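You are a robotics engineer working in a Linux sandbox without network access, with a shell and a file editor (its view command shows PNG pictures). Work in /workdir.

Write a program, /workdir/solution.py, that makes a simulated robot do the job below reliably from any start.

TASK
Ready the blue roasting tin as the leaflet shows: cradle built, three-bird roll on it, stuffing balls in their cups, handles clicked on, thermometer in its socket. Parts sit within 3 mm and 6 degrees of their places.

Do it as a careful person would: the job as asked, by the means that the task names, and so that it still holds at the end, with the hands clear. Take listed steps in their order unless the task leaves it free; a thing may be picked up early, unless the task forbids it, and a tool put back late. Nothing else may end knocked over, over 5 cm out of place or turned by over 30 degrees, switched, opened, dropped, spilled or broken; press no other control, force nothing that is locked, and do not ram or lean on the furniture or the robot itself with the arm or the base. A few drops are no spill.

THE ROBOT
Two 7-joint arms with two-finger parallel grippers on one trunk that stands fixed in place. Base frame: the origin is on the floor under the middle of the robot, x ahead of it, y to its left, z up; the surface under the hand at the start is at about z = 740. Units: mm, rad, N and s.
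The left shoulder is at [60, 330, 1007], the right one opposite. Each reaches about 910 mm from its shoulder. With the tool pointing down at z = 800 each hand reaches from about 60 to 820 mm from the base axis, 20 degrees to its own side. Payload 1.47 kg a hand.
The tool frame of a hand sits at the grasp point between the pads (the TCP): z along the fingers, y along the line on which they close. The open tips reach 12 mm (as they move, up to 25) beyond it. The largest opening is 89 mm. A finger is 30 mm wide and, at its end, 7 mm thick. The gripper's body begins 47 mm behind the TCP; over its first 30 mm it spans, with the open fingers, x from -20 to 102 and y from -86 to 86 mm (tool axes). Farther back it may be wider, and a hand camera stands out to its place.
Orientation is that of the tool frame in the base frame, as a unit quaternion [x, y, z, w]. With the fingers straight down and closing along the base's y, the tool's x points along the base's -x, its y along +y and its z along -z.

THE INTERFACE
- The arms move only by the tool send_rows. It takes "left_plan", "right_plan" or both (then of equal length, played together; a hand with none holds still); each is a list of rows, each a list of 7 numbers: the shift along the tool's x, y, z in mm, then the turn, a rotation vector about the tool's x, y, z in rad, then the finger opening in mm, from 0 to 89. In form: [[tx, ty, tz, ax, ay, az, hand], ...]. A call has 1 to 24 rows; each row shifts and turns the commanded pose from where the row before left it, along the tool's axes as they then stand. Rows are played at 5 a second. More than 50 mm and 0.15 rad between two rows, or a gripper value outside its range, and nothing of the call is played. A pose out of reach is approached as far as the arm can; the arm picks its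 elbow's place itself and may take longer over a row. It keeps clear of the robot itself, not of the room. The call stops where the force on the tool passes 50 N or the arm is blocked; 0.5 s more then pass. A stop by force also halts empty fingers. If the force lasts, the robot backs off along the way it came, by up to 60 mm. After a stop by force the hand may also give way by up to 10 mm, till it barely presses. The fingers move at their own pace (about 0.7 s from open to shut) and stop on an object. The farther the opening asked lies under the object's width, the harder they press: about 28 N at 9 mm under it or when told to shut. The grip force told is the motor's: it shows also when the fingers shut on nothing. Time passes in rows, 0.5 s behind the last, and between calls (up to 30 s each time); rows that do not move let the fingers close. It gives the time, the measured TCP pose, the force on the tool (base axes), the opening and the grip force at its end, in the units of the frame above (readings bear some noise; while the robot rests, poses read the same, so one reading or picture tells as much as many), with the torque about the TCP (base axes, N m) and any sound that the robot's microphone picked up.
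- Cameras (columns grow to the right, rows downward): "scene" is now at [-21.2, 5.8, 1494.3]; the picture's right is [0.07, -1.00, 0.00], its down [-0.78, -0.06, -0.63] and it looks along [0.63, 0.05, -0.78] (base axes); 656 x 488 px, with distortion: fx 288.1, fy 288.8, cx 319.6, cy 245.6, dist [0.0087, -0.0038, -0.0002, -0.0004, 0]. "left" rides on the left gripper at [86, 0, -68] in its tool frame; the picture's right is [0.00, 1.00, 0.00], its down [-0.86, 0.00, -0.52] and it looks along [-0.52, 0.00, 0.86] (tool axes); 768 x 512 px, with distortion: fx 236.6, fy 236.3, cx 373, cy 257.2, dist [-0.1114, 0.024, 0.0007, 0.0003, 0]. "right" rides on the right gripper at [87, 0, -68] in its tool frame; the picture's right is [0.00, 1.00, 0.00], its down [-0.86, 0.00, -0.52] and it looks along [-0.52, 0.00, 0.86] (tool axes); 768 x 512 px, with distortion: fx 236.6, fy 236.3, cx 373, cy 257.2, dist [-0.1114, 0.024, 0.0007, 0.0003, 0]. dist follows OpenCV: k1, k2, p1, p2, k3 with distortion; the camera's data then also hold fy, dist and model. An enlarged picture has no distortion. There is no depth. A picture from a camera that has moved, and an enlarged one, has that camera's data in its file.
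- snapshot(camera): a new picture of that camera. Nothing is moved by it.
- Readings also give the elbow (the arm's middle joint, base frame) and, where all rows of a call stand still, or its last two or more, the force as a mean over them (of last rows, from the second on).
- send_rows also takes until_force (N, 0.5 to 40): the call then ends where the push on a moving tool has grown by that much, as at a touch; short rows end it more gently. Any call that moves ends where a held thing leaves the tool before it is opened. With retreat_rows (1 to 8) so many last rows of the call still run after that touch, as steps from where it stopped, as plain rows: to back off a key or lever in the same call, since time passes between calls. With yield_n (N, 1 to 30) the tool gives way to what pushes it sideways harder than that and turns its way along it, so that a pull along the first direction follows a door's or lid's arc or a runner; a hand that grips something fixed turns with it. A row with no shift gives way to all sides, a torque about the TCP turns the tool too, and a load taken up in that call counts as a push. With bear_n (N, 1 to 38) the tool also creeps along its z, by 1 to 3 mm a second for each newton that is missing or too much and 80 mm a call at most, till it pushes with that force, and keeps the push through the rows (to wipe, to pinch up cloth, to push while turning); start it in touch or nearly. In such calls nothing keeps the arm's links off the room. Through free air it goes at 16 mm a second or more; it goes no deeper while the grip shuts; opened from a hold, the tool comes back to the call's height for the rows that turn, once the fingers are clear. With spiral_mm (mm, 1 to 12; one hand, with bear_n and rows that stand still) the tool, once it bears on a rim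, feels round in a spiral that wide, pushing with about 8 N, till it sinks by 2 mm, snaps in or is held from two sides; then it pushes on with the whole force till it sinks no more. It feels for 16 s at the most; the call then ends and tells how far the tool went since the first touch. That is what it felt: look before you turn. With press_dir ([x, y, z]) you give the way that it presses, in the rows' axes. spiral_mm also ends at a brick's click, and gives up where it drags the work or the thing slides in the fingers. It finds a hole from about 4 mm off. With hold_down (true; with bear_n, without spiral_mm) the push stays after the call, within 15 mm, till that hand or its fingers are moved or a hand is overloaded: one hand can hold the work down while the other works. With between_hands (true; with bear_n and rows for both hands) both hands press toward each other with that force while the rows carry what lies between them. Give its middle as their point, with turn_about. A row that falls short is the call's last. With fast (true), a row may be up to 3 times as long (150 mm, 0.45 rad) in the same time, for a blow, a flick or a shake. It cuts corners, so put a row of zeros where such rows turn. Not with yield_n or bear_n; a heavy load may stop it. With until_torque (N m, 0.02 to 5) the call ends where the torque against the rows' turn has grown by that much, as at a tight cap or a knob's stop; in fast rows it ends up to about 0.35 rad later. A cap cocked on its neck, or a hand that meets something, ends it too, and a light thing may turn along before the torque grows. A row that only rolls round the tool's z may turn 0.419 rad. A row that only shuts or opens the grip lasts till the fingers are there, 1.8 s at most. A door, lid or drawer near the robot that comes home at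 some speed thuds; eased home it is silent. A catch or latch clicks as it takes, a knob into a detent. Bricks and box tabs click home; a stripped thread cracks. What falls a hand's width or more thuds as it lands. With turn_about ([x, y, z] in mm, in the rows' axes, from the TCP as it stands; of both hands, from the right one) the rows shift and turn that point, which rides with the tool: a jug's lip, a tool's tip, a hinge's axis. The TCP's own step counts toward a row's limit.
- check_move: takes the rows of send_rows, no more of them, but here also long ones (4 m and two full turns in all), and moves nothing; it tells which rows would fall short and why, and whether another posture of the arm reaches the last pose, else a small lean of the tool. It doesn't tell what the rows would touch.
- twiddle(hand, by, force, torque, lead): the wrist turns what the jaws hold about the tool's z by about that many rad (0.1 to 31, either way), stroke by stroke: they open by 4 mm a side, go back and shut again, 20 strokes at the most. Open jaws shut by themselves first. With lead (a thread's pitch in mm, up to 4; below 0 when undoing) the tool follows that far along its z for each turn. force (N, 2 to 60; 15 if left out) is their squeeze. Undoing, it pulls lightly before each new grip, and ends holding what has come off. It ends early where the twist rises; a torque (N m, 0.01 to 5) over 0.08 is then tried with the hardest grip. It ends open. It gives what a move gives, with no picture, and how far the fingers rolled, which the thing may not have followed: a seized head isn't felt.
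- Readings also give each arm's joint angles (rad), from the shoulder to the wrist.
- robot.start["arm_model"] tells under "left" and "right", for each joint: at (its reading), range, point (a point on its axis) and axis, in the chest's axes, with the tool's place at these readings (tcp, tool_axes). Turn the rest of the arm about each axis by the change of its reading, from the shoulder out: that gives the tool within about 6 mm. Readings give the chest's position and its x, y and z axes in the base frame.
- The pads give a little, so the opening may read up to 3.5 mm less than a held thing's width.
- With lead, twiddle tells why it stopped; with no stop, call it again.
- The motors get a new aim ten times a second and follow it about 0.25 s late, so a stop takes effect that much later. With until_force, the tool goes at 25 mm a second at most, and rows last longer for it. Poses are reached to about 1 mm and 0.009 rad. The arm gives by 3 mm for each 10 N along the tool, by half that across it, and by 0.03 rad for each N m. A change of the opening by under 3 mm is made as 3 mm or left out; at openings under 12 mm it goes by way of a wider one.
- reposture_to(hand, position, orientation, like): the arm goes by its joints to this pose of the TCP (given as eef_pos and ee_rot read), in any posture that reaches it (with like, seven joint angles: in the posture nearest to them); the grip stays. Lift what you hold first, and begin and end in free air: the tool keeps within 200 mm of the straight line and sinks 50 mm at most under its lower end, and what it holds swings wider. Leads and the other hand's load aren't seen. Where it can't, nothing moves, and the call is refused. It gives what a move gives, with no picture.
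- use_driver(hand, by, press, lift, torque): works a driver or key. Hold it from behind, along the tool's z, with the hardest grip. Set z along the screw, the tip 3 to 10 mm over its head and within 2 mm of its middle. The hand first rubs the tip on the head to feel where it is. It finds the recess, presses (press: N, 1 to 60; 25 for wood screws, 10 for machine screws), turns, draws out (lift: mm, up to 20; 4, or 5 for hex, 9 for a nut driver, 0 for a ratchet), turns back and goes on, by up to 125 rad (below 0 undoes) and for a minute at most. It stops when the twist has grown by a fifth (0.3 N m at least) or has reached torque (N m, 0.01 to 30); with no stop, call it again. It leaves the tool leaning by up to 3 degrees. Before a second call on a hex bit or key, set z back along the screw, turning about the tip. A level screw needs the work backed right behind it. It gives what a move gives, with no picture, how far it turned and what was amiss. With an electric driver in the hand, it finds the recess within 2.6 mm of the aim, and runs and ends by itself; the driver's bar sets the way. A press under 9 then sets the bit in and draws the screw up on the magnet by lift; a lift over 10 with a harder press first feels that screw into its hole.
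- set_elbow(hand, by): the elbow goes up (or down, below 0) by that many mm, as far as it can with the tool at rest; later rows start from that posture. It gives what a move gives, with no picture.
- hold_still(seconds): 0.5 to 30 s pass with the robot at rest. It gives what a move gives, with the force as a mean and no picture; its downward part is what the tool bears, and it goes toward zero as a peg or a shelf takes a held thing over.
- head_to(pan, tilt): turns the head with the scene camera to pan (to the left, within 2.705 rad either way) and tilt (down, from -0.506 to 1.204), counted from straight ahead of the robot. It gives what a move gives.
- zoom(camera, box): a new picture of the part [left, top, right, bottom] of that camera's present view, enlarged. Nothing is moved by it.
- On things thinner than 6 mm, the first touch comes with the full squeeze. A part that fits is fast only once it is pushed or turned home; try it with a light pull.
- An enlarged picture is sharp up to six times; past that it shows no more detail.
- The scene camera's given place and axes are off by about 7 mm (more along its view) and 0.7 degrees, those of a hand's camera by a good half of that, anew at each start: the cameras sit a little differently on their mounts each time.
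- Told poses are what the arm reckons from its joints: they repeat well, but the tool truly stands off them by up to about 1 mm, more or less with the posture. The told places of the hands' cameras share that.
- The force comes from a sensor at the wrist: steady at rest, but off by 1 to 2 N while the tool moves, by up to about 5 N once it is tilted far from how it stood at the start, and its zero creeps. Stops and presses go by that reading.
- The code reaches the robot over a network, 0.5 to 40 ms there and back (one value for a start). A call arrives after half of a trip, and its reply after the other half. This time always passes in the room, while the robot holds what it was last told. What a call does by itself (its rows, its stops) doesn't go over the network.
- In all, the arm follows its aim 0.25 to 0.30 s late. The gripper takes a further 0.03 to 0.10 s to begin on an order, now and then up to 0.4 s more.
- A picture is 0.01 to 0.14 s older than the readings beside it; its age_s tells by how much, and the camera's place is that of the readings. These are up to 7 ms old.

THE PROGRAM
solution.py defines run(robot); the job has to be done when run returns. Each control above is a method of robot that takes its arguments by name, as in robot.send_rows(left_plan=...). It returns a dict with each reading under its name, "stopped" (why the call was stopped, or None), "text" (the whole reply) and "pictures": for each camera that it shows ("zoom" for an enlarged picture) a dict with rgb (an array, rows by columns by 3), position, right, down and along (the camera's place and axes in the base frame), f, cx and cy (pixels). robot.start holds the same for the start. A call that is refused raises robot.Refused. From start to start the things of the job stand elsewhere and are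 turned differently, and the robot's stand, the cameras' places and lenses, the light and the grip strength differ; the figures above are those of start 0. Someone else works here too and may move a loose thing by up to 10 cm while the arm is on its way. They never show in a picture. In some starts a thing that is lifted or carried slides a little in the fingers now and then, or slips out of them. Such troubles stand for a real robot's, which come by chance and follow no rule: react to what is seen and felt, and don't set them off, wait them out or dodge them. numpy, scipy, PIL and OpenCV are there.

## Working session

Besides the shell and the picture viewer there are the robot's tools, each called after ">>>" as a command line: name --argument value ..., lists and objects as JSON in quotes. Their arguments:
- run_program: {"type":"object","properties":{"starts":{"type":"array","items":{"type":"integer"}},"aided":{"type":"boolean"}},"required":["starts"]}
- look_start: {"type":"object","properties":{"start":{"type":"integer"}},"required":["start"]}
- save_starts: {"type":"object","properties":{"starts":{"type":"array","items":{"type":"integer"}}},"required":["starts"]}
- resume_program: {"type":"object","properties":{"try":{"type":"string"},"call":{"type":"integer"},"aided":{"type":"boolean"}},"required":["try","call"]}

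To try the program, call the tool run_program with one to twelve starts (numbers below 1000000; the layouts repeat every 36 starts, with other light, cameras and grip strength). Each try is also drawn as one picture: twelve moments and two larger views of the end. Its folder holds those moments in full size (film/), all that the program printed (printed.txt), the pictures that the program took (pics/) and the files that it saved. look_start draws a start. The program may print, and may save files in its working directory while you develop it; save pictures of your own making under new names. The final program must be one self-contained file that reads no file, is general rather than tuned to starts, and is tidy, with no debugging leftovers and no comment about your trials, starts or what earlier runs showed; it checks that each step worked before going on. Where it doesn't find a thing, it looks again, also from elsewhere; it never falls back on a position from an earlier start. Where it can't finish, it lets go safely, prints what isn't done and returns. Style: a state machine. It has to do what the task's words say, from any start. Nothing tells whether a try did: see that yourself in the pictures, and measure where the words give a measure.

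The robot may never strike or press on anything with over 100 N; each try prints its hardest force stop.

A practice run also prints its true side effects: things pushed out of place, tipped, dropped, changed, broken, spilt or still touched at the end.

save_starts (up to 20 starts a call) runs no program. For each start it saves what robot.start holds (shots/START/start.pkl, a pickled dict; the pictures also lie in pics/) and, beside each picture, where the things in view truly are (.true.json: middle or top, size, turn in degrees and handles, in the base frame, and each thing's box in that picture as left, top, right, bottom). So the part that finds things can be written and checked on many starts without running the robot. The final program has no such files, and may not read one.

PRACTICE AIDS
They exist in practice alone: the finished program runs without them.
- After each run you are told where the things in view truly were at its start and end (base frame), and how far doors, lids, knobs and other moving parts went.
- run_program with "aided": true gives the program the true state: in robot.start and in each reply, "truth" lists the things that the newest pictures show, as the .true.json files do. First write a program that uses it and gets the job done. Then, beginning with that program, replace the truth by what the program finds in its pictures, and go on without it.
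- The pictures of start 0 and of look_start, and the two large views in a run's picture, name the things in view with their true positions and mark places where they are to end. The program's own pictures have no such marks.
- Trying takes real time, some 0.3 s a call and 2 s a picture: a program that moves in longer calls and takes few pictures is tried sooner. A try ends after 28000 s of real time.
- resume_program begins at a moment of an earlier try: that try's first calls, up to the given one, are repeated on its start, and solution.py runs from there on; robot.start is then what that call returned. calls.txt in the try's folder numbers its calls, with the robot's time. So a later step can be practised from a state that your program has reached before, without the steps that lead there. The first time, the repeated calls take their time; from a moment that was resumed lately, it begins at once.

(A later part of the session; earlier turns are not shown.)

```bash
cd /workdir && cat src/35_find.py src/40_arm.py src/50_hand.py
```

```text
# ---------------------------------------------------------------- finding things on the table

def morph(mask, operation, size):
    return cv2.morphologyEx(mask.astype(np.uint8), operation, np.ones((size, size), np.uint8)) > 0


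class Overview:
    """A picture from above, with colour masks. What has been accounted for is wiped from it."""

    def __init__(self, picture):
        self.picture, self.whole = copy.copy(picture), picture
        self.free = np.ones(picture.rgb.shape[:2], bool)
        self.wipe(morph(picture.rgb.max(2) == 0, cv2.MORPH_DILATE, 9))
        red, green, blue = np.moveaxis(cv2.GaussianBlur(picture.tone, (0, 0), 1.2), 2, 0)
        tints = np.stack([red - blue, green - (red + blue) / 2, (red + green + blue) / 3])
        plain = self.free & (np.abs(tints[0] - np.median(tints[0][self.free])) < 0.1)
        warm, green, light = tints - np.median(tints[:, plain], axis=1)[:, None, None]
        brown = morph((warm > 0.12) & (green > -0.17) & (green < -0.005) & (light < -0.1), cv2.MORPH_OPEN, 3)
        self.masks = {
            "blue": morph(morph(warm < -0.25, cv2.MORPH_OPEN, 5), cv2.MORPH_CLOSE, 110),
            "white": morph(light > 0.15, cv2.MORPH_CLOSE, 50),
            "red": morph((green < -0.17) & (warm > 0.35), cv2.MORPH_CLOSE, 9),
            "brown": morph(brown, cv2.MORPH_CLOSE, 9),
            "rack": morph(morph(brown, cv2.MORPH_CLOSE, 35), cv2.MORPH_DILATE, 21),
            "crust": (warm > 0.2) & (green > -0.03) & (green < 0.11) & (light < 0.35),
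            "meat": morph((warm > 0.17) & (np.abs(green) < 0.07) & (light > 0.05), cv2.MORPH_CLOSE, 7),
            "tinted": morph((warm > 0.2) | (np.abs(green) > 0.07), cv2.MORPH_OPEN, 5)}

    def wipe(self, mask):
        self.free &= ~mask
        self.picture.fields = {0: self.picture.field(0) * self.free}

    def cover(self, thing):
        mask = np.zeros(self.free.shape, np.uint8)
        cv2.fillConvexPoly(mask, cv2.convexHull(self.picture.project(thing.skin).astype(np.int32)), 1)
        self.wipe(morph(mask, cv2.MORPH_DILATE, 7))

    def sample(self, mask, points):
        pixels = self.picture.project(points)
        u, v = np.moveaxis(np.clip(np.rint(pixels), 0, self.picture.size - 1).astype(np.int32), -1, 0)
        return mask[v, u] & self.picture.shows(pixels, 0)

    def seeds(self, kind, sign):
        """The pixels on which the origin of such a thing could be."""
        if sign == "lines":
            return np.abs(self.picture.field(7)) > 0.12
        if sign == "corners":
            mixed = cv2.GaussianBlur(np.abs(self.picture.field(1)), (0, 0), 13) - np.abs(self.picture.field(13))
            return mixed > max(0.05, 1.6 * np.median(mixed[self.free]))
        breadth = np.median(np.ptp(kind.shape.skin, axis=0)) if sign == kind.colour else 0
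        return morph(self.masks[sign] & self.free, cv2.MORPH_ERODE, int(breadth * 0.4) + 1)

    def leads(self, kind, sign, rests, low, high):
        """Rough poses between low and high at which the picture looks like this kind of thing, the best first."""
        picture, shape, seeds = self.picture, kind.shape, self.seeds(kind, sign)
        middle, size = shape.skin.mean(0), np.ptp(shape.skin, axis=0).max()
        step = max(3.0, size / 55)
        yaws = np.linspace(0, kind.period, int(np.radians(kind.period) * size / 3 / step) + 1, endpoint=False)
        grid = np.stack(np.meshgrid(np.arange(low[0], high[0], step), np.arange(low[1], high[1], step), [TABLE]), -1)
        grid, leads = grid.reshape(-1, 3), []
        for rest in rests:
            origins = grid[self.sample(seeds, grid + rest[:3, 3])]
            tiles = np.floor((origins[:, :2] - low) / 260) @ [100, 1]
            for tile, yaw in itertools.product(np.unique(tiles), yaws):
                spots = origins[tiles == tile]
                T = flat(*spots.mean(0), yaw) @ rest
                offsets = (spots - spots.mean(0))[:, None]
                points, _, normals = picture.outline(shape, T, 70, framed=False)
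                scores = picture.agreement(picture.project(carry(T, points) + offsets), normals,
                                           0.4 * step * picture.scale(spots[0])).sum(1) / max(len(points), 1)
                if kind.colour:
                    inner = carry(T, 0.85 * shape.skin[::len(shape.skin) // 30] + 0.15 * middle)
                    scores *= self.sample(self.masks[kind.colour], inner + offsets).mean(1)
                for _ in range(kind.count + 1):
                    k = scores.argmax()
                    leads.append((scores[k], shift(*offsets[k, 0]) @ T))
                    scores[np.linalg.norm(offsets[:, 0] - offsets[k, 0], axis=1) < 14] = -1
        return [T for score, T in sorted(leads, key=lambda lead: -lead[0]) if score > 0.25 * kind.proof]

    def hunt(self, kind, low, high, count=1, others=(), wipe=True):
        """Up to count things of a kind, clear of each other and of the others. The usual ways to lie come first."""
        things = []
        for sign, rests in kind.rests.items():
            tried, wanted = {}, count - len(things)
            for T in self.leads(kind, sign, rests, np.array(low), np.array(high)) if wanted else ():
                if len(tried) < 2 * wanted + 3 and not any(overlap(Thing(kind, T), other)
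                                                           for other in (*tried, *things, *others)):
                    T, proof = locate([self.picture], kind.shape, T, level_span(T, 5, 5 * bool(kind.period)), 1.0)
                    tried[Thing(kind, T)] = proof
            log(kind.name, sign, [round(float(v), 2) for v in tried.values()])  #dev
            for thing in sorted(tried, key=tried.get, reverse=True):
                if len(things) < count and tried[thing] > kind.proof and not any(overlap(thing, t) for t in things):
                    things.append(thing)
            for thing in things if wipe else ():
                self.cover(thing)
        return things

    def lumps(self):
        """Points on whatever coloured things are left: the flat brown racks, and the rest as tall as it may be."""
        picture = self.picture
        pixels = np.stack(np.meshgrid(*(np.arange(2, n, 5) for n in picture.size)), -1).reshape(-1, 2)
        racks = morph(self.masks["brown"] & self.free, cv2.MORPH_OPEN, 13)
        spots = picture.at_height(pixels, TABLE + 7)
        points = [spots[self.sample(racks, spots)]]
        other = morph(morph(self.masks["tinted"] & self.free & ~self.masks["rack"], cv2.MORPH_OPEN, 9),
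                      cv2.MORPH_CLOSE, 15)
        spots = picture.at_height(pixels, TABLE)
        for _ in range(12):
            spots = spots[self.sample(other, spots)] + [0, 0, 6]
            points.append(spots)
        return np.concatenate(points)


def level_span(T, slide, spin, rise=0.0, tilt=0.0):
    """A span for locate: slide and spin on the floor, rise and tilt off it."""
    span = np.repeat([slide, tilt], 3).astype(float)
    upward = np.abs(T[2, :3]).argmax()
    span[upward], span[3 + upward] = rise, spin
    return span


def overlap(a, b):
    """Whether two things would take up the same room."""
    if np.linalg.norm(a.pose[:3, 3] - b.pose[:3, 3]) > 300:
        return False
    return (cKDTree(b.skin).query(a.skin[::3], distance_upper_bound=6)[0] < 6).mean() > 0.08


def ball_in(picture, centre):
    """The ray to the middle of the ball near centre, its outline (mm, about the middle) and how sure that is."""
    warmth = cv2.GaussianBlur(picture.tone[..., 0] - picture.tone[..., 2], (0, 0), 0.35 * picture.scale(centre))
    angles = np.radians(np.arange(0, 360, 6))
    spokes, distance = np.c_[np.cos(angles), np.sin(angles)], np.linalg.norm(centre - picture.eye)
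    for reach in (12, 6, 3, 3):
        disc = axes_pose(centre, picture.pose[:3, 0], centre - picture.eye)
        radii = np.arange(15.6 - reach - 1, 15.6 + reach + 1, 0.1)
        points = centre + (spokes @ disc[:3, :2].T)[:, None] * radii[:, None]
        pixels = picture.project(points)
        profile = cv2.remap(warmth, pixels.astype(np.float32), None, cv2.INTER_LINEAR, borderMode=cv2.BORDER_REPLICATE)
        drop = profile[:, :-20] - profile[:, 20:]
        rows, best = np.arange(len(angles)), drop.argmax(1)
        shown = picture.shows(pixels[rows, best + 20]) & ~hidden(points[:, len(radii) // 2], picture.eye,
                                                                 picture.screens, 1.0)
        good = shown & (drop[rows, best] > 0.08)
        if good.sum() < 15:
            return disc[:3, 2], spokes * 15.6, 0.0
        rim = spokes[good] * radii[best[good] + 10, None]
        fit = least_squares(lambda v: np.r_[np.linalg.norm(rim - v[:2], axis=1) - v[2], (v[2] - 15.6) * (reach > 3) * 9],
                            [0, 0, 15.6], loss="cauchy", f_scale=1.5)
        centre = picture.eye + distance * unit(carry(disc, (*fit.x[:2], 0)) - picture.eye)
    close = np.abs(fit.fun[:-1]) < 2.2
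    return unit(centre - picture.eye), (rim - fit.x[:2])[close], close.sum() / shown.sum() * (abs(fit.x[2] - 15.6) < 2)


def locate_ball(pictures, T, span):
    """Like locate, for the lumpy balls: where the rays to their middles meet."""
    weights, sums, proofs = np.diag((0.4 / np.maximum(span[:3], 0.05)) ** 2), np.zeros(3), []
    for picture in pictures:
        ray, _, proof = ball_in(picture, T[:3, 3])
        across = (np.eye(3) - np.outer(ray, ray)) * (proof > BALL.proof)
        weights, sums = weights + across, sums + across @ (picture.eye - T[:3, 3])
        proofs.append(proof)
    return shift(*np.linalg.solve(weights, sums)) @ T, max(proofs)


def calibrate(pictures, poses, prior, slack):
    """The mount of the camera that took these pictures of the tin, and the tin's pose.

    poses are the tin's poses as each picture has it; slack (mm, degrees) is how far the tin may be from prior."""
    v, slack = np.zeros(12), np.r_[6, 6, 12, 0.7, 0.7, 0.7, slack]
    for reach in (1.2, 1.0, 0.7, 0.6):
        found = [(p, p.matches(TIN.shape, T, max(1.5, reach * p.scale(T[:3, 3])))) for p, T in zip(pictures, poses)]
        v = least_squares(lambda v: np.concatenate(
            [misfit(p, m, prior @ twist(v[6:] * slack[6:]), p.told @ twist(v[:6] * slack[:6])) for p, m in found]
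            + [2 * v]), v, method="lm", max_nfev=900, ftol=1e-5).x
        mount, tin = twist(v[:6] * slack[:6]), prior @ twist(v[6:] * slack[6:])
        poses = [tin] * len(pictures)
        for picture in pictures:
            picture.pose = picture.told @ mount
    return mount, tin


# ---------------------------------------------------------------- what an arm can reach, and the room it needs

def shoulder(side):
    return np.array([60.0, 330.0 * side, 1007.0])


def dot(a, b):
    return (a * b).sum(-1)


def posture(side, T):
    """Joint angles with the elbow up, and the places of elbow and wrist, for tool poses T (any leading axes)."""
    upper, fore, upper_bend, fore_bend = 297.7, 351.2, 0.177, 0.223
    x, z = T[..., :3, 0], T[..., :3, 2]
    flange = T[..., :3, 3] - 247 * z - shoulder(side)
    forearm = unit(flange * [1, 1, 0])
    for _ in range(6):
        offset = unit(forearm - z * dot(forearm, z)[..., None])
        wrist = flange - 76 * offset
        span, outward = np.linalg.norm(wrist, axis=-1), unit(wrist * [1, 1, 0])
        rise = np.arcsin(wrist[..., 2] / span)
        at_shoulder = np.arccos(((upper ** 2 + span ** 2 - fore ** 2) / (2 * upper * span)).clip(-1, 1))
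        at_wrist = np.arccos(((fore ** 2 + span ** 2 - upper ** 2) / (2 * fore * span)).clip(-1, 1))
        pitch = (rise - at_wrist - fore_bend)[..., None]
        forearm = outward * np.cos(pitch) + Z * np.sin(pitch)

    def angle(a, b, axis):
        return np.arctan2(dot(np.cross(a, b), axis), dot(a, b))

    joints = np.stack([-side * angle(X, outward, Z), np.pi / 2 - rise - at_shoulder - upper_bend, 0 * span,
                       upper_bend + fore_bend + at_shoulder + at_wrist,
                       -side * angle(np.cross(Z, outward), np.cross(forearm, z), forearm),
                       np.arccos(dot(forearm, z).clip(-1, 1)), -side * angle(offset, x, z)], -1)
    lift = (rise + at_shoulder)[..., None]
    return joints, shoulder(side) + upper * (outward * np.cos(lift) + Z * np.sin(lift)), shoulder(side) + wrist


def strain(side, T, slack=0.0):
    """How awkward tool poses are for the arm; infinite where it can't take them. slack eases the limits."""
    joints = posture(side, T)[0]
    inward, q = joints[..., 0], np.moveaxis(np.abs(joints), -1, 0)
    able = ((inward < 1.3 + slack) & (q[3] > 0.66 - slack) & (q[3] < 2.9) & (q[4] < 1.9 + slack)
            & (q[5] > 0.3 - slack) & (q[5] < 2.6) & (q[6] < 2.75 + slack))
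    cost = (2.5 * (inward - 0.6).clip(0) + 6 * (0.95 - q[3]).clip(0) + 0.3 * q[4] + 3 * (0.6 - q[5]).clip(0)
            + 0.1 * q[6] + 2 * (q[6] - 1.9).clip(0))
    return np.where(able, cost, np.inf)


def finger_boxes(gap):
    """Boxes (low and high corner, tool frame) round the finger on the +y side: pad, backing and links."""
    y, tip = gap / 2, fingertips(gap)
    return np.array([[(-15, y, tip - 45), (15, y + 7, tip)],
                     [(-9, y, tip - 45), (9, y + 13, tip - 9)],
                     [(-15, max(y - 20, 0), -47), (15, y + 18, tip - 41)],
                     [(-9, y, -80), (9, y + 34, tip - 51)],
                     [(-9, y, -85), (9, min(y + 52, 86), tip - 60)]])


BODY_BOXES = np.array([[(-26, 0, -85), (26, 52, -47)], [(-38, 0, -170), (38, 52, -85)],
                       [(-56, 0, -126), (0, 20, -83)], [(68, 0, -105), (106, 20, -58)],
                       [(25, 0, -135), (90, 12, -88)]], float)


def box_distance(points, boxes):
    outside = np.maximum(boxes[:, None, 0] - points, points - boxes[:, None, 1])
    return np.sqrt((outside.clip(0) ** 2).sum(-1)) + outside.max(-1).clip(None, 0)


def link_distance(points, a, b):
    along = ((points - a) @ (b - a) / ((b - a) @ (b - a))).clip(0, 1)
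    return np.linalg.norm(points - a - along[:, None] * (b - a), axis=1)


class Clutter:
    """Points on everything that hand and arm have to keep clear of."""

    FAR = 30.0

    def __init__(self, points):
        points = points[np.unique(np.rint(points / 1.5) @ [1e8, 1e4, 1], return_index=True)[1]]
        self.points = points[points[:, 2] > TABLE + 2]
        self.tall = self.points[self.points[:, 2] > TABLE + 60]
        self.tree = cKDTree(self.points)
        self.patches = {}

    def gap_to(self, points):
        return min(self.tree.query(points, distance_upper_bound=self.FAR)[0].min(), self.FAR)

    def near(self, point):
        cell = tuple(np.rint(point / 30) * 30)
        if cell not in self.patches:
            self.patches[cell] = self.points[self.tree.query_ball_point(cell, 185)]
        return self.patches[cell]

    def round_hand(self, T, gap, most=FAR):
        """Free space round the gripper at pose T."""
        boxes = np.r_[finger_boxes(gap), BODY_BOXES]
        slope = T[2, :3]
        lowest = ((T[2, 3] + boxes[:, :, 0] * slope[0]).min(1) + (boxes[:, :, 2] * slope[2]).min(1)
                  - boxes[:, 1, 1] * abs(slope[1]))
        x, y, z = local = T[:3, :3].T @ (self.near(carry(T, (20, 0, -65))) - T[:3, 3]).T
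        np.abs(y, out=y)
        half = np.where(z > -47 + most, 15, np.where(x > 0, 106, 56))
        local = local[:, (z < 25 + most) & (np.abs(x) < half + most) & (y < min(gap / 2 + 52, 86) + most)]
        return min(box_distance(local.T, boxes).min(initial=most), 2 * (lowest.min() - TABLE))

    def round_arm(self, side, T):
        """Free space round the wrist and the forearm."""
        _, elbow, wrist = posture(side, T)
        neck, flange = carry(T, [(0, 0, -185), (0, 0, -255)])
        links = (neck, flange, 50), (flange, wrist, 62), (wrist, elbow, 84)
        return min(min(link_distance(self.tall, a, b).min(initial=1e3), min(a[2], b[2]) - TABLE) - radius
                   for a, b, radius in links)

    def round(self, side, T, gap, most=FAR):
        return min(self.round_hand(T, gap, most), self.round_arm(side, T) / 2)


def tool_pose(place, yaw, lean=(0.0, 0.0)):
    """Fingers down, the camera's side toward yaw; lean (degrees along x and y) swings the fingertips that way."""
    return twist([*place, lean[1], -lean[0], 0]) @ turn(Z, yaw) @ turn(X, 180)


def tool_angles(T):
    """The yaw and lean of tool_pose."""
    lean = unit(T[:2, 2]) * np.degrees(np.arccos(np.clip(-T[2, 2], -1, 1)))
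    return yaw_of(inverse(tool_pose((0, 0, 0), 0, lean) @ turn(X, 180)) @ T), lean


def raised(T, by):
    return shift(0, 0, by) @ T


def sweep(side, A, B):
    """Poses in a straight line from A to B, with the wrist turning the way that keeps it off its stop."""
    ends = []
    for T in (A, B):
        yaw, lean = tool_angles(T)
        x, y = T[:2, 3] - shoulder(side)[:2]
        bearing = np.degrees(np.arctan2(y, x))
        ends.append(np.r_[T[:3, 3], bearing + wrap(yaw - bearing), lean])
    change = ends[1] - ends[0]
    count = int(max(np.linalg.norm(change[:3]) / 20, np.linalg.norm(change[3:]) / 6)) + 2
    return np.array([tool_pose(v[:3], v[3], v[4:]) for v in np.linspace(*ends, count)])


# ---------------------------------------------------------------- cameras and hands

class Camera:
    """Takes enlarged pictures; mount corrects the camera's told pose."""

    def __init__(self, robot, name):
        self.robot, self.name = robot, name
        self.lens = robot.start["pictures"][name]
        self.mount = np.eye(4)

    def picture(self, pose, points):
        """A picture that holds the points, with the camera at pose."""
        size = np.array(self.lens["rgb"].shape[1::-1])
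        local = carry(inverse(pose @ self.mount), points)
        plane = (local[:, :2] / np.maximum(local[:, 2:], 10)).clip(-1.6, 1.6)
        square = (plane ** 2).sum(1, keepdims=True).clip(0, 2.5)
        k1, k2 = self.lens.get("dist", (0, 0))[:2]
        pixels = self.lens["f"] * plane * (1 + k1 * square + k2 * square ** 2) + [self.lens["cx"], self.lens["cy"]]
        low, high = pixels.min(0).clip(0, size), pixels.max(0).clip(0, size)
        half = size * np.clip(((high - low) / size).max(), 1 / 6, 0.98) / 2
        middle = ((low + high) / 2).clip(half, size - half)
        box = [int(v) for v in np.r_[middle - half, middle + half]]
        picture = Picture(self.robot.zoom(camera=self.name, box=box)["pictures"]["zoom"], self.mount)
        _CALLS[1] += 1; picture.number = _CALLS[1] - 1; _CALLS[0] += 1; log("    zoom", picture.number, box)  #dev
        return picture


def paced(path, speed):
    """One pose a row along the path; fast moves ease in and out."""
    steps = np.array([untwist(inverse(A) @ B) for A, B in zip(path, path[1:])])
    lengths = np.maximum(np.linalg.norm(steps[:, :3], axis=1), 5.5 * np.linalg.norm(steps[:, 3:], axis=1)) + 1e-6
    marks = np.r_[0, np.cumsum(lengths)]
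    pace = np.ones(int(np.ceil(marks[-1] * 5 / speed)))
    if speed > 60 and marks[-1] > 8:
        pace = np.r_[0.25, 0.6, pace[1:], 0.6, 0.25]
    poses = []
    for mark in np.cumsum(pace) / pace.sum() * marks[-1]:
        k = min(np.searchsorted(marks, mark), len(steps)) - 1
        poses.append(path[k] @ twist(steps[k] * (mark - marks[k]) / lengths[k]))
    return poses


class Hand:
    """One arm with its gripper and camera. aim is the commanded pose, pose the measured one.

    rest is out of the head's view of the table. Between there and gate the arm goes by its joints, which keeps the
    elbow off the wall. failures are poses at which a grasp went wrong."""

    def __init__(self, robot, name):
        self.robot, self.name = robot, name
        self.side = 1 if name == "left" else -1
        self.camera = Camera(robot, name)
        self.note(robot.start)
        self.aim, self.opening = self.pose, min(self.gap, 89.0)
        self.parked, self.failures = False, []
        self.camera_on_tool = inverse(self.pose) @ camera_pose(self.camera.lens)
        self.rest = tool_pose((230, 360, 1200) if self.side > 0 else (260, -450, 1170), 0)
        self.gate = tool_pose((480, 280 * self.side, 940), 0)

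    def note(self, reply):
        def read(key):
            return np.array(reply[f"{self.name}_{key}"], float)

        self.pose = shift(*read("eef_pos"))
        self.pose[:3, :3] = Rotation.from_quat(read("ee_rot")).as_matrix()
        self.force, self.torque, self.joints = read("ft_force"), read("wrist_torque"), read("joint angles")
        self.gap, self.squeeze, self.elbow = float(read("finger_gap")), float(read("gripper_force")), read("elbow")
        self.stopped = reply["stopped"]
        self.snapped = any(line.startswith("heard") and "snap" in line for line in reply["text"].splitlines())
        log_reply(self, reply)  #dev

    def play(self, poses, **options):
        """Passes through the poses, one a row. False if the move was cut short."""
        for first in range(0, len(poses), 24):
            path = [self.aim, *poses[first:first + 24]]
            steps = [untwist(inverse(A) @ B) for A, B in zip(path, path[1:])]
            rows = [[*step[:3].tolist(), *np.radians(step[3:]).tolist(), float(self.opening)] for step in steps]
            log("play", len(rows), options)  #dev
            self.aim = path[-1]  #dev
            self.note(self.robot.send_rows(**{self.name + "_plan": rows}, **options))
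            self.aim = path[-1]
            if self.stopped:
                passed = (A @ twist(step * share) for A, step in zip(path, steps) for share in np.linspace(0, 1, 21))
                self.aim = min(passed, key=lambda T: sum(apart(T, self.pose)))
            if self.stopped or "until_force" not in options:
                self.track()
            if self.stopped:
                return False
        return True

    def track(self):
        """Rows are relative, so aim can drift from what the arm is really told: this keeps it near the measured pose."""
        error = untwist(inverse(self.aim) @ self.pose).reshape(2, 3)
        excess = (np.linalg.norm(error, axis=1, keepdims=True) - [[1.0], [0.55]]).clip(0)
        self.aim = self.aim @ twist((unit(error) * excess).ravel())

    def follow(self, legs, speed=200.0, **options):
        """Moves along the legs (lists of poses) at up to speed, in mm/s."""
        poses = [self.aim]
        for leg in legs:
            poses += paced([poses[-1], *leg], speed)
        return self.play(poses[1:] + poses[-1:] * (not options), **options)

    def go(self, T, speed=120.0, **options):
        return self.follow([[T]], speed, **options)

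    def feel(self, T, speed, force):
        """Moves to T, unless it meets something first. True if it did."""
        speed = max(speed, apart(self.aim, T)[0] / 4.6)
        return not self.go(T, speed, until_force=force)

    def press(self, force):
        """Pushes straight down in short steps till something snaps or the force is reached, and eases off again.

        The arm gives outward as it pushes, so the aim is drawn in to match. True if something snapped."""
        aim, start, free, snapped = self.aim, self.pose[:3, 3], self.force, False
        outward = unit((start - shoulder(self.side))[:2])
        for _ in range(16):
            if snapped or self.force[2] - free[2] > force:
                break
            aside = 0.3 * (self.force - free)[:2] - 0.5 * (self.pose[:3, 3] - start)[:2] - 0.75 * outward
            self.play([shift(*aside, -2.5) @ self.aim], until_force=40)
            snapped = self.snapped
        self.follow([[raised(aim, self.pose[2, 3] - start[2])]], 30, until_force=40)
        return snapped

    def settle(self, T, within=0.25):
        """Goes to T and corrects what the arm falls short by sideways."""
        self.go(T, 60)
        for _ in range(4):
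            error = T[:2, 3] - self.pose[:2, 3]
            if np.linalg.norm(error) > within:
                self.go(shift(*0.8 * error) @ self.aim)

    def open_to(self, opening):
        self.opening = float(np.clip(opening, 0, 89))
        self.play([self.aim])

    def swing_to(self, T):
        """Goes to T by the joints, into the elbow-up posture."""
        try:
            self.note(self.robot.reposture_to(hand=self.name, position=T[:3, 3].tolist(),
                                              orientation=Rotation.from_matrix(T[:3, :3]).as_quat().tolist(),
                                              like=posture(self.side, T)[0].tolist()))
        except self.robot.Refused as refusal:
            log("REFUSED", refusal)  #dev
            return False
        self.aim = self.pose if self.stopped else T
        return not self.stopped

    def picture(self, points):
        """A picture of the points. It also tells where the tool stood, and the fingers as solids."""
        picture = self.camera.picture(self.pose @ self.camera_on_tool, points)
        picture.tool = picture.told @ inverse(self.camera_on_tool)
        fingers = Shape(mesh=100.0)
        for (low, high), k in itertools.product(finger_boxes(self.gap), (1, -1)):
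            fingers.box(low * [1, k, 1], high * [1, k, 1])
        picture.screens = picture.fingers = list(fingers.solids_at(picture.tool))
        return picture
```

```bash
cd /workdir && ls; ls -d tries/* runs/* 2>/dev/null | tail -8; cat dev/lg.py dev/fits.py dev/tinset.py dev/mkresume.py dev/v.py dev/ed.py | cut -c1-250
```

```text
build.py
dev
m1.png
m2.png
mont.py
pics
runs
shots
solution.py
src
start0
runs/018_start0
runs/019_start0
runs/020_start0
runs/021_start0
runs/022_start0
runs/023_start1
runs/023_start3
runs/023_start5
import sys,glob,re
# lg.py RUN from to [grep]
d=sorted(glob.glob(f'/workdir/runs/{sys.argv[1]}*'))[0]
L=open(d+'/log.txt').read().split('\n')
a=int(sys.argv[2]) if len(sys.argv)>2 else 0; b=int(sys.argv[3]) if len(sys.argv)>3 else len(L)
pat=sys.argv[4] if len(sys.argv)>4 else ''
for i,l in list(enumerate(L))[a:b]:
    if pat and not re.search(pat,l): continue
    l=re.sub(r'\s+',' ',l).replace('[ ','[').replace(' ]',']').replace(' z 0.000 0.000 1.000','').replace('-0.000','0').replace('0.000','0')
    l=re.sub(r'(left|right) joints allow[^\]]*\]','',l)
    if 'q' not in sys.argv[5:]: l=re.sub(r' q \[[^\]]*\]','',l)
    print(i,l[:330])
import sys; sys.path.insert(0,'/workdir/dev')
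import v; v.log=lambda *a:None
from v import *
import os,re
KINDS={k.name:k for k in (TIN,FRAME,ROD,ROLL,BALL,HANDLE,THERMOMETER,STAND,TRAY,ROLL.squashed)}
def rundir(r): return os.path.basename(sorted(glob.glob(f'/workdir/runs/{r}*'))[0])
def fits(r): return pickle.load(open(f'/workdir/runs/{rundir(r)}/fits.pkl','rb'))
def pic(r,n,pose=None):
    d=rundir(r); z=zooms(d); own=len(re.findall(r'^ +zoom \d+ ',open(f'/workdir/runs/{d}/log.txt').read(),re.M)); p=load(d+'/',z[len(z)-own+n])
    if pose is not None: p.pose=pose
    return p
if __name__=='__main__':
    # fits.py RUN W COLS zoomnumbers...
    r=sys.argv[1]; F=fits(r); ims=[]
    for a in sys.argv[4:]:
        n=int(a.rstrip('x')); items=[]; p=pic(r,n)
        for name,nums,poses,T,proof in F:
            if n in nums: p.pose=poses[nums.index(n)]; items.append((KINDS[name].shape,T))
        im=draw(p,[] if a.endswith('x') else items[-3:],max(1,int(sys.argv[2])/768),0.75); cv2.putText(im,a,(5,25),0,0.8,(255,255,255),2); ims.append(cv2.resize(im,(int(sys.argv[2]),int(sys.argv[2])*2//3),interpolation=cv2.INTER_AREA))
    if os.path.exists('/workdir/m1.png'): os.remove('/workdir/m1.png')
    sheet(ims,int(sys.argv[3]))
import sys; sys.path.insert(0,'/workdir/dev')
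from fits import *
class R: start={}
def state(r,n): return v._revive(pickle.load(open(f'/workdir/runs/{rundir(r)}/state{n:03d}.pkl','rb'))[2],{},R)
def tinset(r,truth):
    L=open(f'/workdir/runs/{rundir(r)}/log.txt').read().split('\n'); F=[f for f in fits(r) if f[0]=='tin']; k=-1; out=[]; cp=None; st=''
    for l in L:
        if l.startswith('== '): st=l[3:]
        if l.startswith('checkpoint'): cp=int(l.split()[1])
        m=re.match(r' +([lr]) t .* gap ([\d.]+)',l)
        if m: side,gap=m.group(1),float(m.group(2))
        if l.startswith('  fit tin'):
            k+=1
            if st not in('CARRY','CHECK'): continue
            job=state(r,cp+(st=='CHECK')); h=[h for h in job.hands if h.name[0]==side][0]
            p=pic(r,F[k][1][0],F[k][2][0]); p.tool=p.told@inverse(h.camera_on_tool)
            fingers=Shape(mesh=100.0)
            for (low,high),s in itertools.product(finger_boxes(gap),(1,-1)): fingers.box(low*[1,s,1],high*[1,s,1])
            p.fingers=list(fingers.solids_at(p.tool)); job.world.move_tin(truth)
            job.world.shade([p],job.world.tin,job.held if st=='CARRY' else None); p.number=F[k][1][0]; p.fields={}
            out.append((r,side,st,len(job.world.placed),p.number,p.pose,p.screens,[(t.kind.name,t.pose) for t in job.world.placed]))
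    return out
if __name__=='__main__':
    T=flat(665,60,740,-90)
    S=tinset('011',T)+tinset('015',T); pickle.dump(S,open('/workdir/dev/tinset.pkl','wb')); print(len(S))
import sys,glob,pickle,base64,zlib,subprocess
# mkresume.py RUN STATE [extra.py ...] : builds solution.py that resumes from that checkpoint
d=sorted(glob.glob(f'/workdir/runs/{sys.argv[1]}*'))[0]
raw=open(f'{d}/state{int(sys.argv[2]):03d}.pkl','rb').read()
name,call,_=pickle.loads(raw)
open('/workdir/dev/x_resume.py','w').write(f'''
import base64, zlib
def revived(robot):
    name, call, plain = pickle.loads(zlib.decompress(base64.b64decode({base64.b64encode(zlib.compress(raw))!r})))
    job = _revive(plain, {{}}, robot)
    _CALLS[2] = call
    for h in job.hands: h.note(robot.start) if h.name + "_eef_pos" in robot.start else None
    _CALLS[0] = 0
    fresh = Job.__new__(Job)
    for k, v in getattr(Job, "_defaults", {{}}).items():
        if not hasattr(job, k): setattr(job, k, v)
    return job, State[name]
def run(robot):
    job, state = revived(robot)
    if "experiment" in globals(): return experiment(job, state)
    job.run(state)
''')
subprocess.run(['python3','/workdir/build.py','/workdir/dev/x_resume.py',*sys.argv[3:]])
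print('try',d.split('/')[-1],'call',call,'state',name)
import sys,glob,json,pickle,time
OFFLINE=1
sys.path.insert(0,'/workdir/dev')
for _f in sorted(glob.glob('/workdir/src/[0-8]*.py')): exec(compile(open(_f).read(),_f,'exec'))
from PIL import Image
np.set_printoptions(precision=2,suppress=True,linewidth=170)
def load(run,n,mount=np.eye(4)):
    f=glob.glob(f'/workdir/runs/{run}'+('' if run.endswith('/') else '*')+f'/pics/{n:03d}_*.png')[0]
    c=json.load(open(f[:-4]+'.json')); c['rgb']=np.array(Image.open(f).convert('RGB')); return Picture(c,mount)
def draw(p,items,s=1,gamma=1.0):
    im=cv2.resize(p.rgb,None,fx=s,fy=s,interpolation=cv2.INTER_CUBIC)
    if gamma!=1: im=(255*(im/255.)**gamma).astype(np.uint8)
    cols=[(255,255,0),(0,255,0),(255,0,255),(0,255,255)]
    for k,(sh,T) in enumerate(items):
        _,px,n=p.outline(sh,T)
        for (u,v),(a,b) in zip((px+0.5)*s-0.5,n):
            cv2.line(im,(int((u-1.2*b)*16),int((v+1.2*a)*16)),(int((u+1.2*b)*16),int((v-1.2*a)*16)),cols[k%4],1,cv2.LINE_AA,4)
    return im
def sheet(ims,cols=2,out='/workdir/m1.png',w=None):
    if w: ims=[cv2.resize(i,(w,w*2//3),interpolation=cv2.INTER_AREA) for i in ims]
    ims=list(ims)
    while len(ims)%cols: ims.append(ims[0]*0)
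    Image.fromarray(np.vstack([np.hstack(ims[k:k+cols]) for k in range(0,len(ims),cols)])).save(out)
def tri(obs):
    A=np.zeros((3,3));b=np.zeros(3); L=[(p.eye,p.rays(uv)) for p,uv in obs]
    for o,d in L:
        M=np.eye(3)-np.outer(d,d);A+=M;b+=M@o
    p=np.linalg.solve(A,b)
    return p,np.array([np.linalg.norm(np.cross(p-o,d)) for o,d in L])
def top(p,c,half,z,s=3):
    xs=np.arange(-half[0],half[0],1/s); ys=np.arange(half[1],-half[1],-1/s)
    G=np.stack([*np.meshgrid(xs,ys),np.full((len(ys),len(xs)),z)],-1)
    im=cv2.remap(p.rgb,p.project(carry(c,G)).astype(np.float32),None,cv2.INTER_CUBIC)
    for x in range(-int(half[0]//10)*10,int(half[0]),10):
        for y in range(-int(half[1]//10)*10,int(half[1]),10):
            cv2.circle(im,(int(round((x+half[0])*s)),int(round((half[1]-y)*s))),1 if (x%50 or y%50) else 3,(255,255,0),-1)
    return im
def zooms(d): return sorted(int(f.split('/')[-1][:3]) for f in glob.glob(f'/workdir/runs/{d}/pics/*_zoom.png'))
def overhead(k,run='008'):
    d=f'{run}_start{k}'
    return from_above([load(d+'/',n) for n in zooms(d)[:6]],(150,-560),(1000,700))
S8=[0,1,3,4,5,6,7,8,9,10]
def sub(f,a,b,n=1):
    f='/workdir/src/'+f if not f.startswith('/') else f
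    import glob
    f=glob.glob(f+'*')[0]
    s=open(f).read(); assert s.count(a)>=1,(f,a)
    assert n!=1 or s.count(a)==1,('ambiguous',f,a)
    open(f,'w').write(s.replace(a,b))
def block(f,start,end,new):
    import glob
    f=glob.glob('/workdir/src/'+f+'*')[0]
    s=open(f).read(); assert s.count(start)==1,(f,start,s.count(start)); i=s.index(start); j=s.index(end,i+len(start)) if end else len(s)
    open(f,'w').write(s[:i]+new+s[j:])
```

```bash
cd /workdir && python3 dev/lg.py 023_start1 440 612 '^move|found|SETBACK|checkpoint|fit rod|zoom|==|slid|SLID|in hand|left the|rod ' | cut -c1-220 | head -120; ls runs/023_start1 | head -30
```

```text
443  zoom 61 [105, 0, 702, 398]
445  zoom 62 [58, 0, 728, 446]
446  fit rod (438.5 207.6 830.5 yaw -11.5 z 0.013 -0.005 1.000) moved [-0.02 0. 0.97 0. 0.59 -0.] proof 0.69
447  in hand [1.71 -1.01 -0.57 -0. -0.62 -0.06]
448  fit rod (438.5 207.6 833.2 yaw -11.5 z 0.041 -0.010 0.999) moved [-0.03 0. 3.73 0. 2.26 -0.] proof 0.69
449  in hand [2.3 -1.01 -3.31 -0. -2.29 -0.06]
450  slid? [0.68 0.69 0.69]
451 == SEAT
452 checkpoint 18 call 158
466 == RELEASE
467 checkpoint 19 call 164
474 == CHECK
475  zoom 63 [150, 0, 713, 375]
478  zoom 64 [49, 0, 614, 376]
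480  fit rod (439.0 208.0 782.2 yaw -11.5 z -0.002 0 1.000) moved [1.32 -0.71 2.33 -0. -0.11 -0.08] proof 0.74
481 placed rod [1.32 -0.71 2.33 -0. -0.11 -0.08]
482 == CHOOSE
483 checkpoint 20 call 170
484 move left rod (705.4 464.2 780.2 yaw 84.5 z 0 0 -1.000) -> (425.5 147.4 806.7 yaw -11.4 z 0 0 -1.000) True
485 == AIM
488  zoom 65 [10, 13, 567, 384]
491  zoom 66 [110, 13, 666, 384]
492  fit rod (705.6 462.3 760.7 yaw 84.8 z 0 0 1.000) moved [-1.88 -0.36 1.16 0. -0. 0.24] proof 0.6
493 == GRASP
496  zoom 67 [80, 0, 701, 413]
497  fit rod (705.3 462.1 760.7 yaw 84.7 z 0 0 1.000) moved [-0.24 0.26 0. -0. -0. -0.06] proof 0.66
503  zoom 68 [59, 0, 730, 447]
504  fit rod (705.5 462.2 760.5 yaw 84.7 z -0.002 -0.001 1.000) moved [1.24 0.72 -0.26 0. 0.03 0.09] proof 0.55
505  in hand [1.11 -0.81 0.3 -0.25 -0.09 -0.1]
506 == LIFT
509  zoom 69 [59, 0, 730, 447]
510  fit rod (705.3 462.4 810.2 yaw 84.8 z 0 0.017 1.000) moved [0.4 -0. -0.27 0. 1.02 -0.] proof 0.5
511  in hand [1.87 -0.81 0.58 -0.25 -1.11 -0.1]
512  fit rod (705.6 465.3 810.8 yaw 84.8 z 0.009 0.115 0.993) moved [3.29 -0. 0.26 0. 6.69 -0.] proof 0.49
513  in hand [6.81 -0.82 0.2 -0.25 -6.79 -0.09]
514  slid? [0.48 0.5 0.49]
515 == CARRY
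516 checkpoint 21 call 181
518  l t 297.0 [429.3 151.1 875.3] e [-0.18 0.63 -0.3 -0.02 -0.21 -0.17] F [-0.2 0.2 0.] M [-0.04 -0.02 -0.01] gap 0.0 19.8 stopped in row 24 (left hand): the held thing left the tool; the commanded pose is now the 
519 SETBACK the arm was stopped on its way
520 == RECOVER
521 checkpoint 22 call 182
524 == SURVEY
528  zoom 70 [380, 239, 633, 427]
529  zoom 71 [209, 219, 437, 389]
530  zoom 72 [69, 199, 280, 356]
531  zoom 73 [403, 147, 566, 269]
532  zoom 74 [271, 134, 422, 247]
533  zoom 75 [149, 116, 307, 234]
547  in view rod (737.2 461.1 759.5 yaw 84.5) 0.41
549 rod rack [0.34, 0.2, 0.26, 0.24, 0.26]
550 rod lines []
551  found rod (556.4 375.6 759.5 yaw 9.7)
552 == CHOOSE
553 checkpoint 23 call 191
554 move left rod (737.2 461.1 780.2 yaw 84.5 z 0 0 -1.000) -> (425.5 147.4 806.7 yaw -11.4 z 0 0 -1.000) True
555 == AIM
559  zoom 76 [197, 13, 754, 384]
562  zoom 77 [105, 11, 664, 383]
563  fit rod (737.5 459.3 759.9 yaw 84.6 z 0.001 0.006 1.000) moved [-1.77 -0.42 0.42 0. 0.34 0.05] proof 0.62
564 == GRASP
567  zoom 78 [76, 2, 696, 415]
568  fit rod (737.4 459.4 759.9 yaw 84.7 z 0.001 0.006 1.000) moved [0.05 0.06 0. 0. 0. 0.11] proof 0.63
574  zoom 79 [60, 0, 731, 447]
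575  fit rod (738.2 459.6 760.1 yaw 84.7 z -0.001 0.004 1.000) moved [1.62 0.61 0.11 0. -0.08 0.14] proof 0.49
576  in hand [1.33 -0.52 -0.63 0.26 0.13 -0.13]
577 == LIFT
579  l t 321.6 [737.8 459.6 830.8] e [0.17 0.28 -0.19 -0.03 -0.31 -0.01] F [0.2 0.4 -0.2] M [-0.04 0.04 -0.01] gap 0.0 20.8 stopped in row 6 (left hand): the held thing left the tool; the commanded pose is now the 
580 SETBACK the rod didn't come up
581 == RECOVER
582 checkpoint 24 call 202
585 == SURVEY
589  zoom 80 [380, 239, 633, 427]
590  zoom 81 [209, 219, 437, 389]
591  zoom 82 [69, 199, 280, 356]
592  zoom 83 [403, 147, 566, 269]
593  zoom 84 [271, 134, 422, 247]
594  zoom 85 [149, 116, 307, 234]
609  in view rod (556.4 375.6 759.5 yaw 9.7) 0.22
610 rod rack [0.45, 0.26, 0.24, 0.2, 0.18]
611 rod lines []
calls.txt
film
film.png
fits.pkl
log.txt
pics
printed.txt
solution.py
state000.pkl
state001.pkl
state002.pkl
state003.pkl
state004.pkl
state005.pkl
state006.pkl
state007.pkl
state008.pkl
state009.pkl
state010.pkl
state011.pkl
state012.pkl
state013.pkl
state014.pkl
state015.pkl
state016.pkl
state017.pkl
state018.pkl
state019.pkl
state020.pkl
state021.pkl
```

```bash
cd /workdir && python3 dev/fits.py 023_start1 600 3 69x 70x 71x 73x 74x 80x && python3 dev/lg.py 023_start1 514 524 | cut -c1-330; grep -n "held thing" runs/023_start1/log.txt | cut -c1-700
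```

```text
514  slid? [0.48 0.5 0.49]
515 == CARRY
516 checkpoint 21 call 181
517 play 24 {}
518  l t 297.0 [429.3 151.1 875.3] e [-0.18 0.63 -0.3 -0.02 -0.21 -0.17] F [-0.2 0.2 0.] M [-0.04 -0.02 -0.01] gap 0.0 19.8 stopped in row 24 (left hand): the held thing left the tool; the commanded pose is now the 
519 SETBACK the arm was stopped on its way
520 == RECOVER
521 checkpoint 22 call 182
522 play 9 {'until_force': 15}
523  l t 299.4 [429. 151. 914.6] e [-0.45 0.79 0.4 -0.02 -0.21 -0.29] F [-0.3 0.6 0.1] M [-0.08 -0.01 -0.01] gap 0.0 20.5 
519:    l t 297.0 [429.3 151.1 875.3] e [-0.18  0.63 -0.3  -0.02 -0.21 -0.17] F [-0.2  0.2  0. ] M [-0.04 -0.02 -0.01] gap 0.0 19.8 q [0.349 -0.065 0.103 2.398 0.005 0.810 0.276] stopped in row 24 (left hand): the held thing left the tool; the commanded pose is now the 
580:    l t 321.6 [737.8 459.6 830.8] e [ 0.17  0.28 -0.19 -0.03 -0.31 -0.01] F [ 0.2  0.4 -0.2] M [-0.04  0.04 -0.01] gap 0.0 20.8 q [-0.091 0.955 -0.190 1.011 0.178 1.194 1.210] stopped in row 6 (left hand): the held thing left the tool; the commanded pose is now the  
```

View /workdir/m1.png

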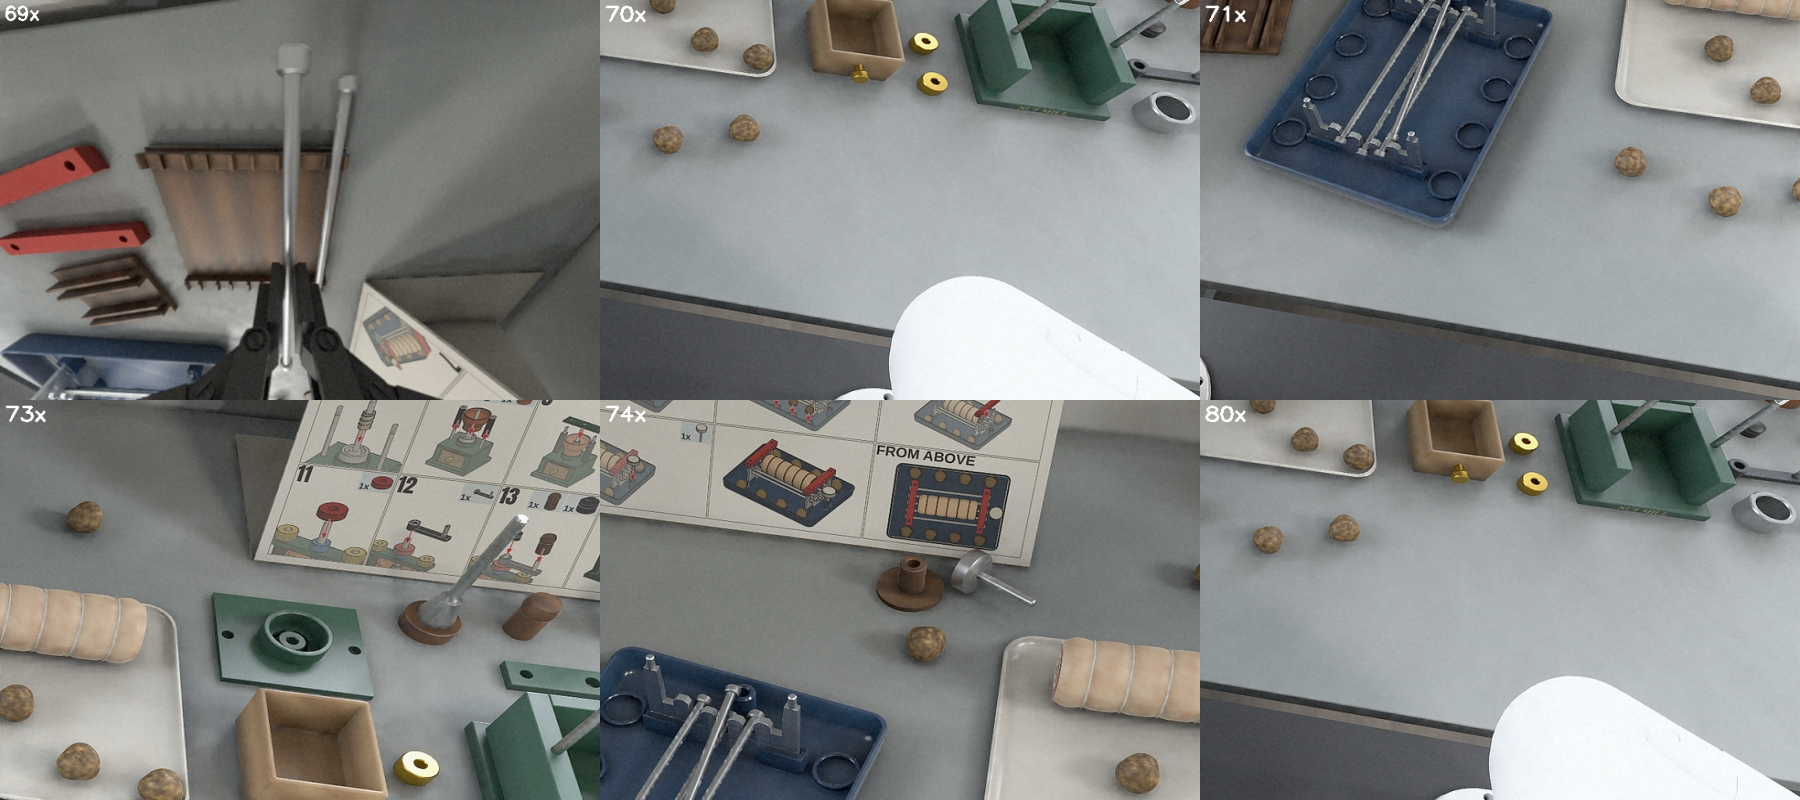

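```bash
cd /workdir && grep -c "" runs/*/log.txt | tr '\n' ' '; echo; grep -n "SLID\|left the tool" runs/*/log.txt | cut -c1-200
```

```text
runs/005_start2/log.txt:45 runs/006_start2/log.txt:77 runs/007_start13/log.txt:49 runs/008_start0/log.txt:4 runs/008_start1/log.txt:4 runs/008_start10/log.txt:4 runs/008_start3/log.txt:4 runs/008_start4/log.txt:4 runs/008_start5/log.txt:4 runs/008_start6/log.txt:4 runs/008_start7/log.txt:4 runs/008_start8/log.txt:4 runs/008_start9/log.txt:4 runs/009_start0/log.txt:304 runs/010_start0/log.txt:591 runs/011_start0/log.txt:653 runs/012_start0/log.txt:49 runs/013_start0/log.txt:77 runs/014_start0/log.txt:159 runs/015_start0/log.txt:972 runs/016_start0/log.txt:73 runs/017_start0/log.txt:14 runs/018_start0/log.txt:170 runs/019_start0/log.txt:265 runs/020_start0/log.txt:453 runs/022_start0/log.txt:654 runs/023_start1/log.txt:1009 runs/023_start3/log.txt:1902 runs/023_start5/log.txt:1820 
runs/010_start0/log.txt:586:    r t 351.4 [ 735.7 -253.7  810.5] e [ 0.17  0.77 27.14 -0.16  0.11  0.42] F [ 0.9 -0.2  0.2] M [0.03 0.13 0.  ] gap 54.0 0.1 q [ 0.14  0.91 -0.04  1.14  0.01  1.09 -1.46
runs/011_start0/log.txt:360:SLID [-0.04 -0.   -2.33 -0.   -0.12  0.  ]
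runs/015_start0/log.txt:392:SLID [-2.35 -0.62  2.03  0.    0.   -0.  ]
runs/015_start0/log.txt:402:SLID [-1.11  0.01  1.66  0.    0.    0.  ]
runs/015_start0/log.txt:412:SLID [-1.9   0.01  1.82 -0.    0.    0.  ]
runs/015_start0/log.txt:422:SLID [-3.47  0.49  3.48 -0.    0.    0.  ]
runs/015_start0/log.txt:630:SLID [ 1.06  0.17 -0.9  -0.   -0.   -0.  ]
runs/023_start1/log.txt:519:    l t 297.0 [429.3 151.1 875.3] e [-0.18  0.63 -0.3  -0.02 -0.21 -0.17] F [-0.2  0.2  0. ] M [-0.04 -0.02 -0.01] gap 0.0 19.8 q [0.349 -0.065 0.103 2.398 0.005 0.810 0.27
runs/023_start1/log.txt:580:    l t 321.6 [737.8 459.6 830.8] e [ 0.17  0.28 -0.19 -0.03 -0.31 -0.01] F [ 0.2  0.4 -0.2] M [-0.04  0.04 -0.01] gap 0.0 20.8 q [-0.091 0.955 -0.190 1.011 0.178 1.194 1.2
runs/023_start3/log.txt:789:SLID [ 1.36 -0.    0.08 -0.   -2.22  0.  ]
runs/023_start5/log.txt:1682:SLID [-1.09  0.    0.45  0.    1.8  -0.  ]
```

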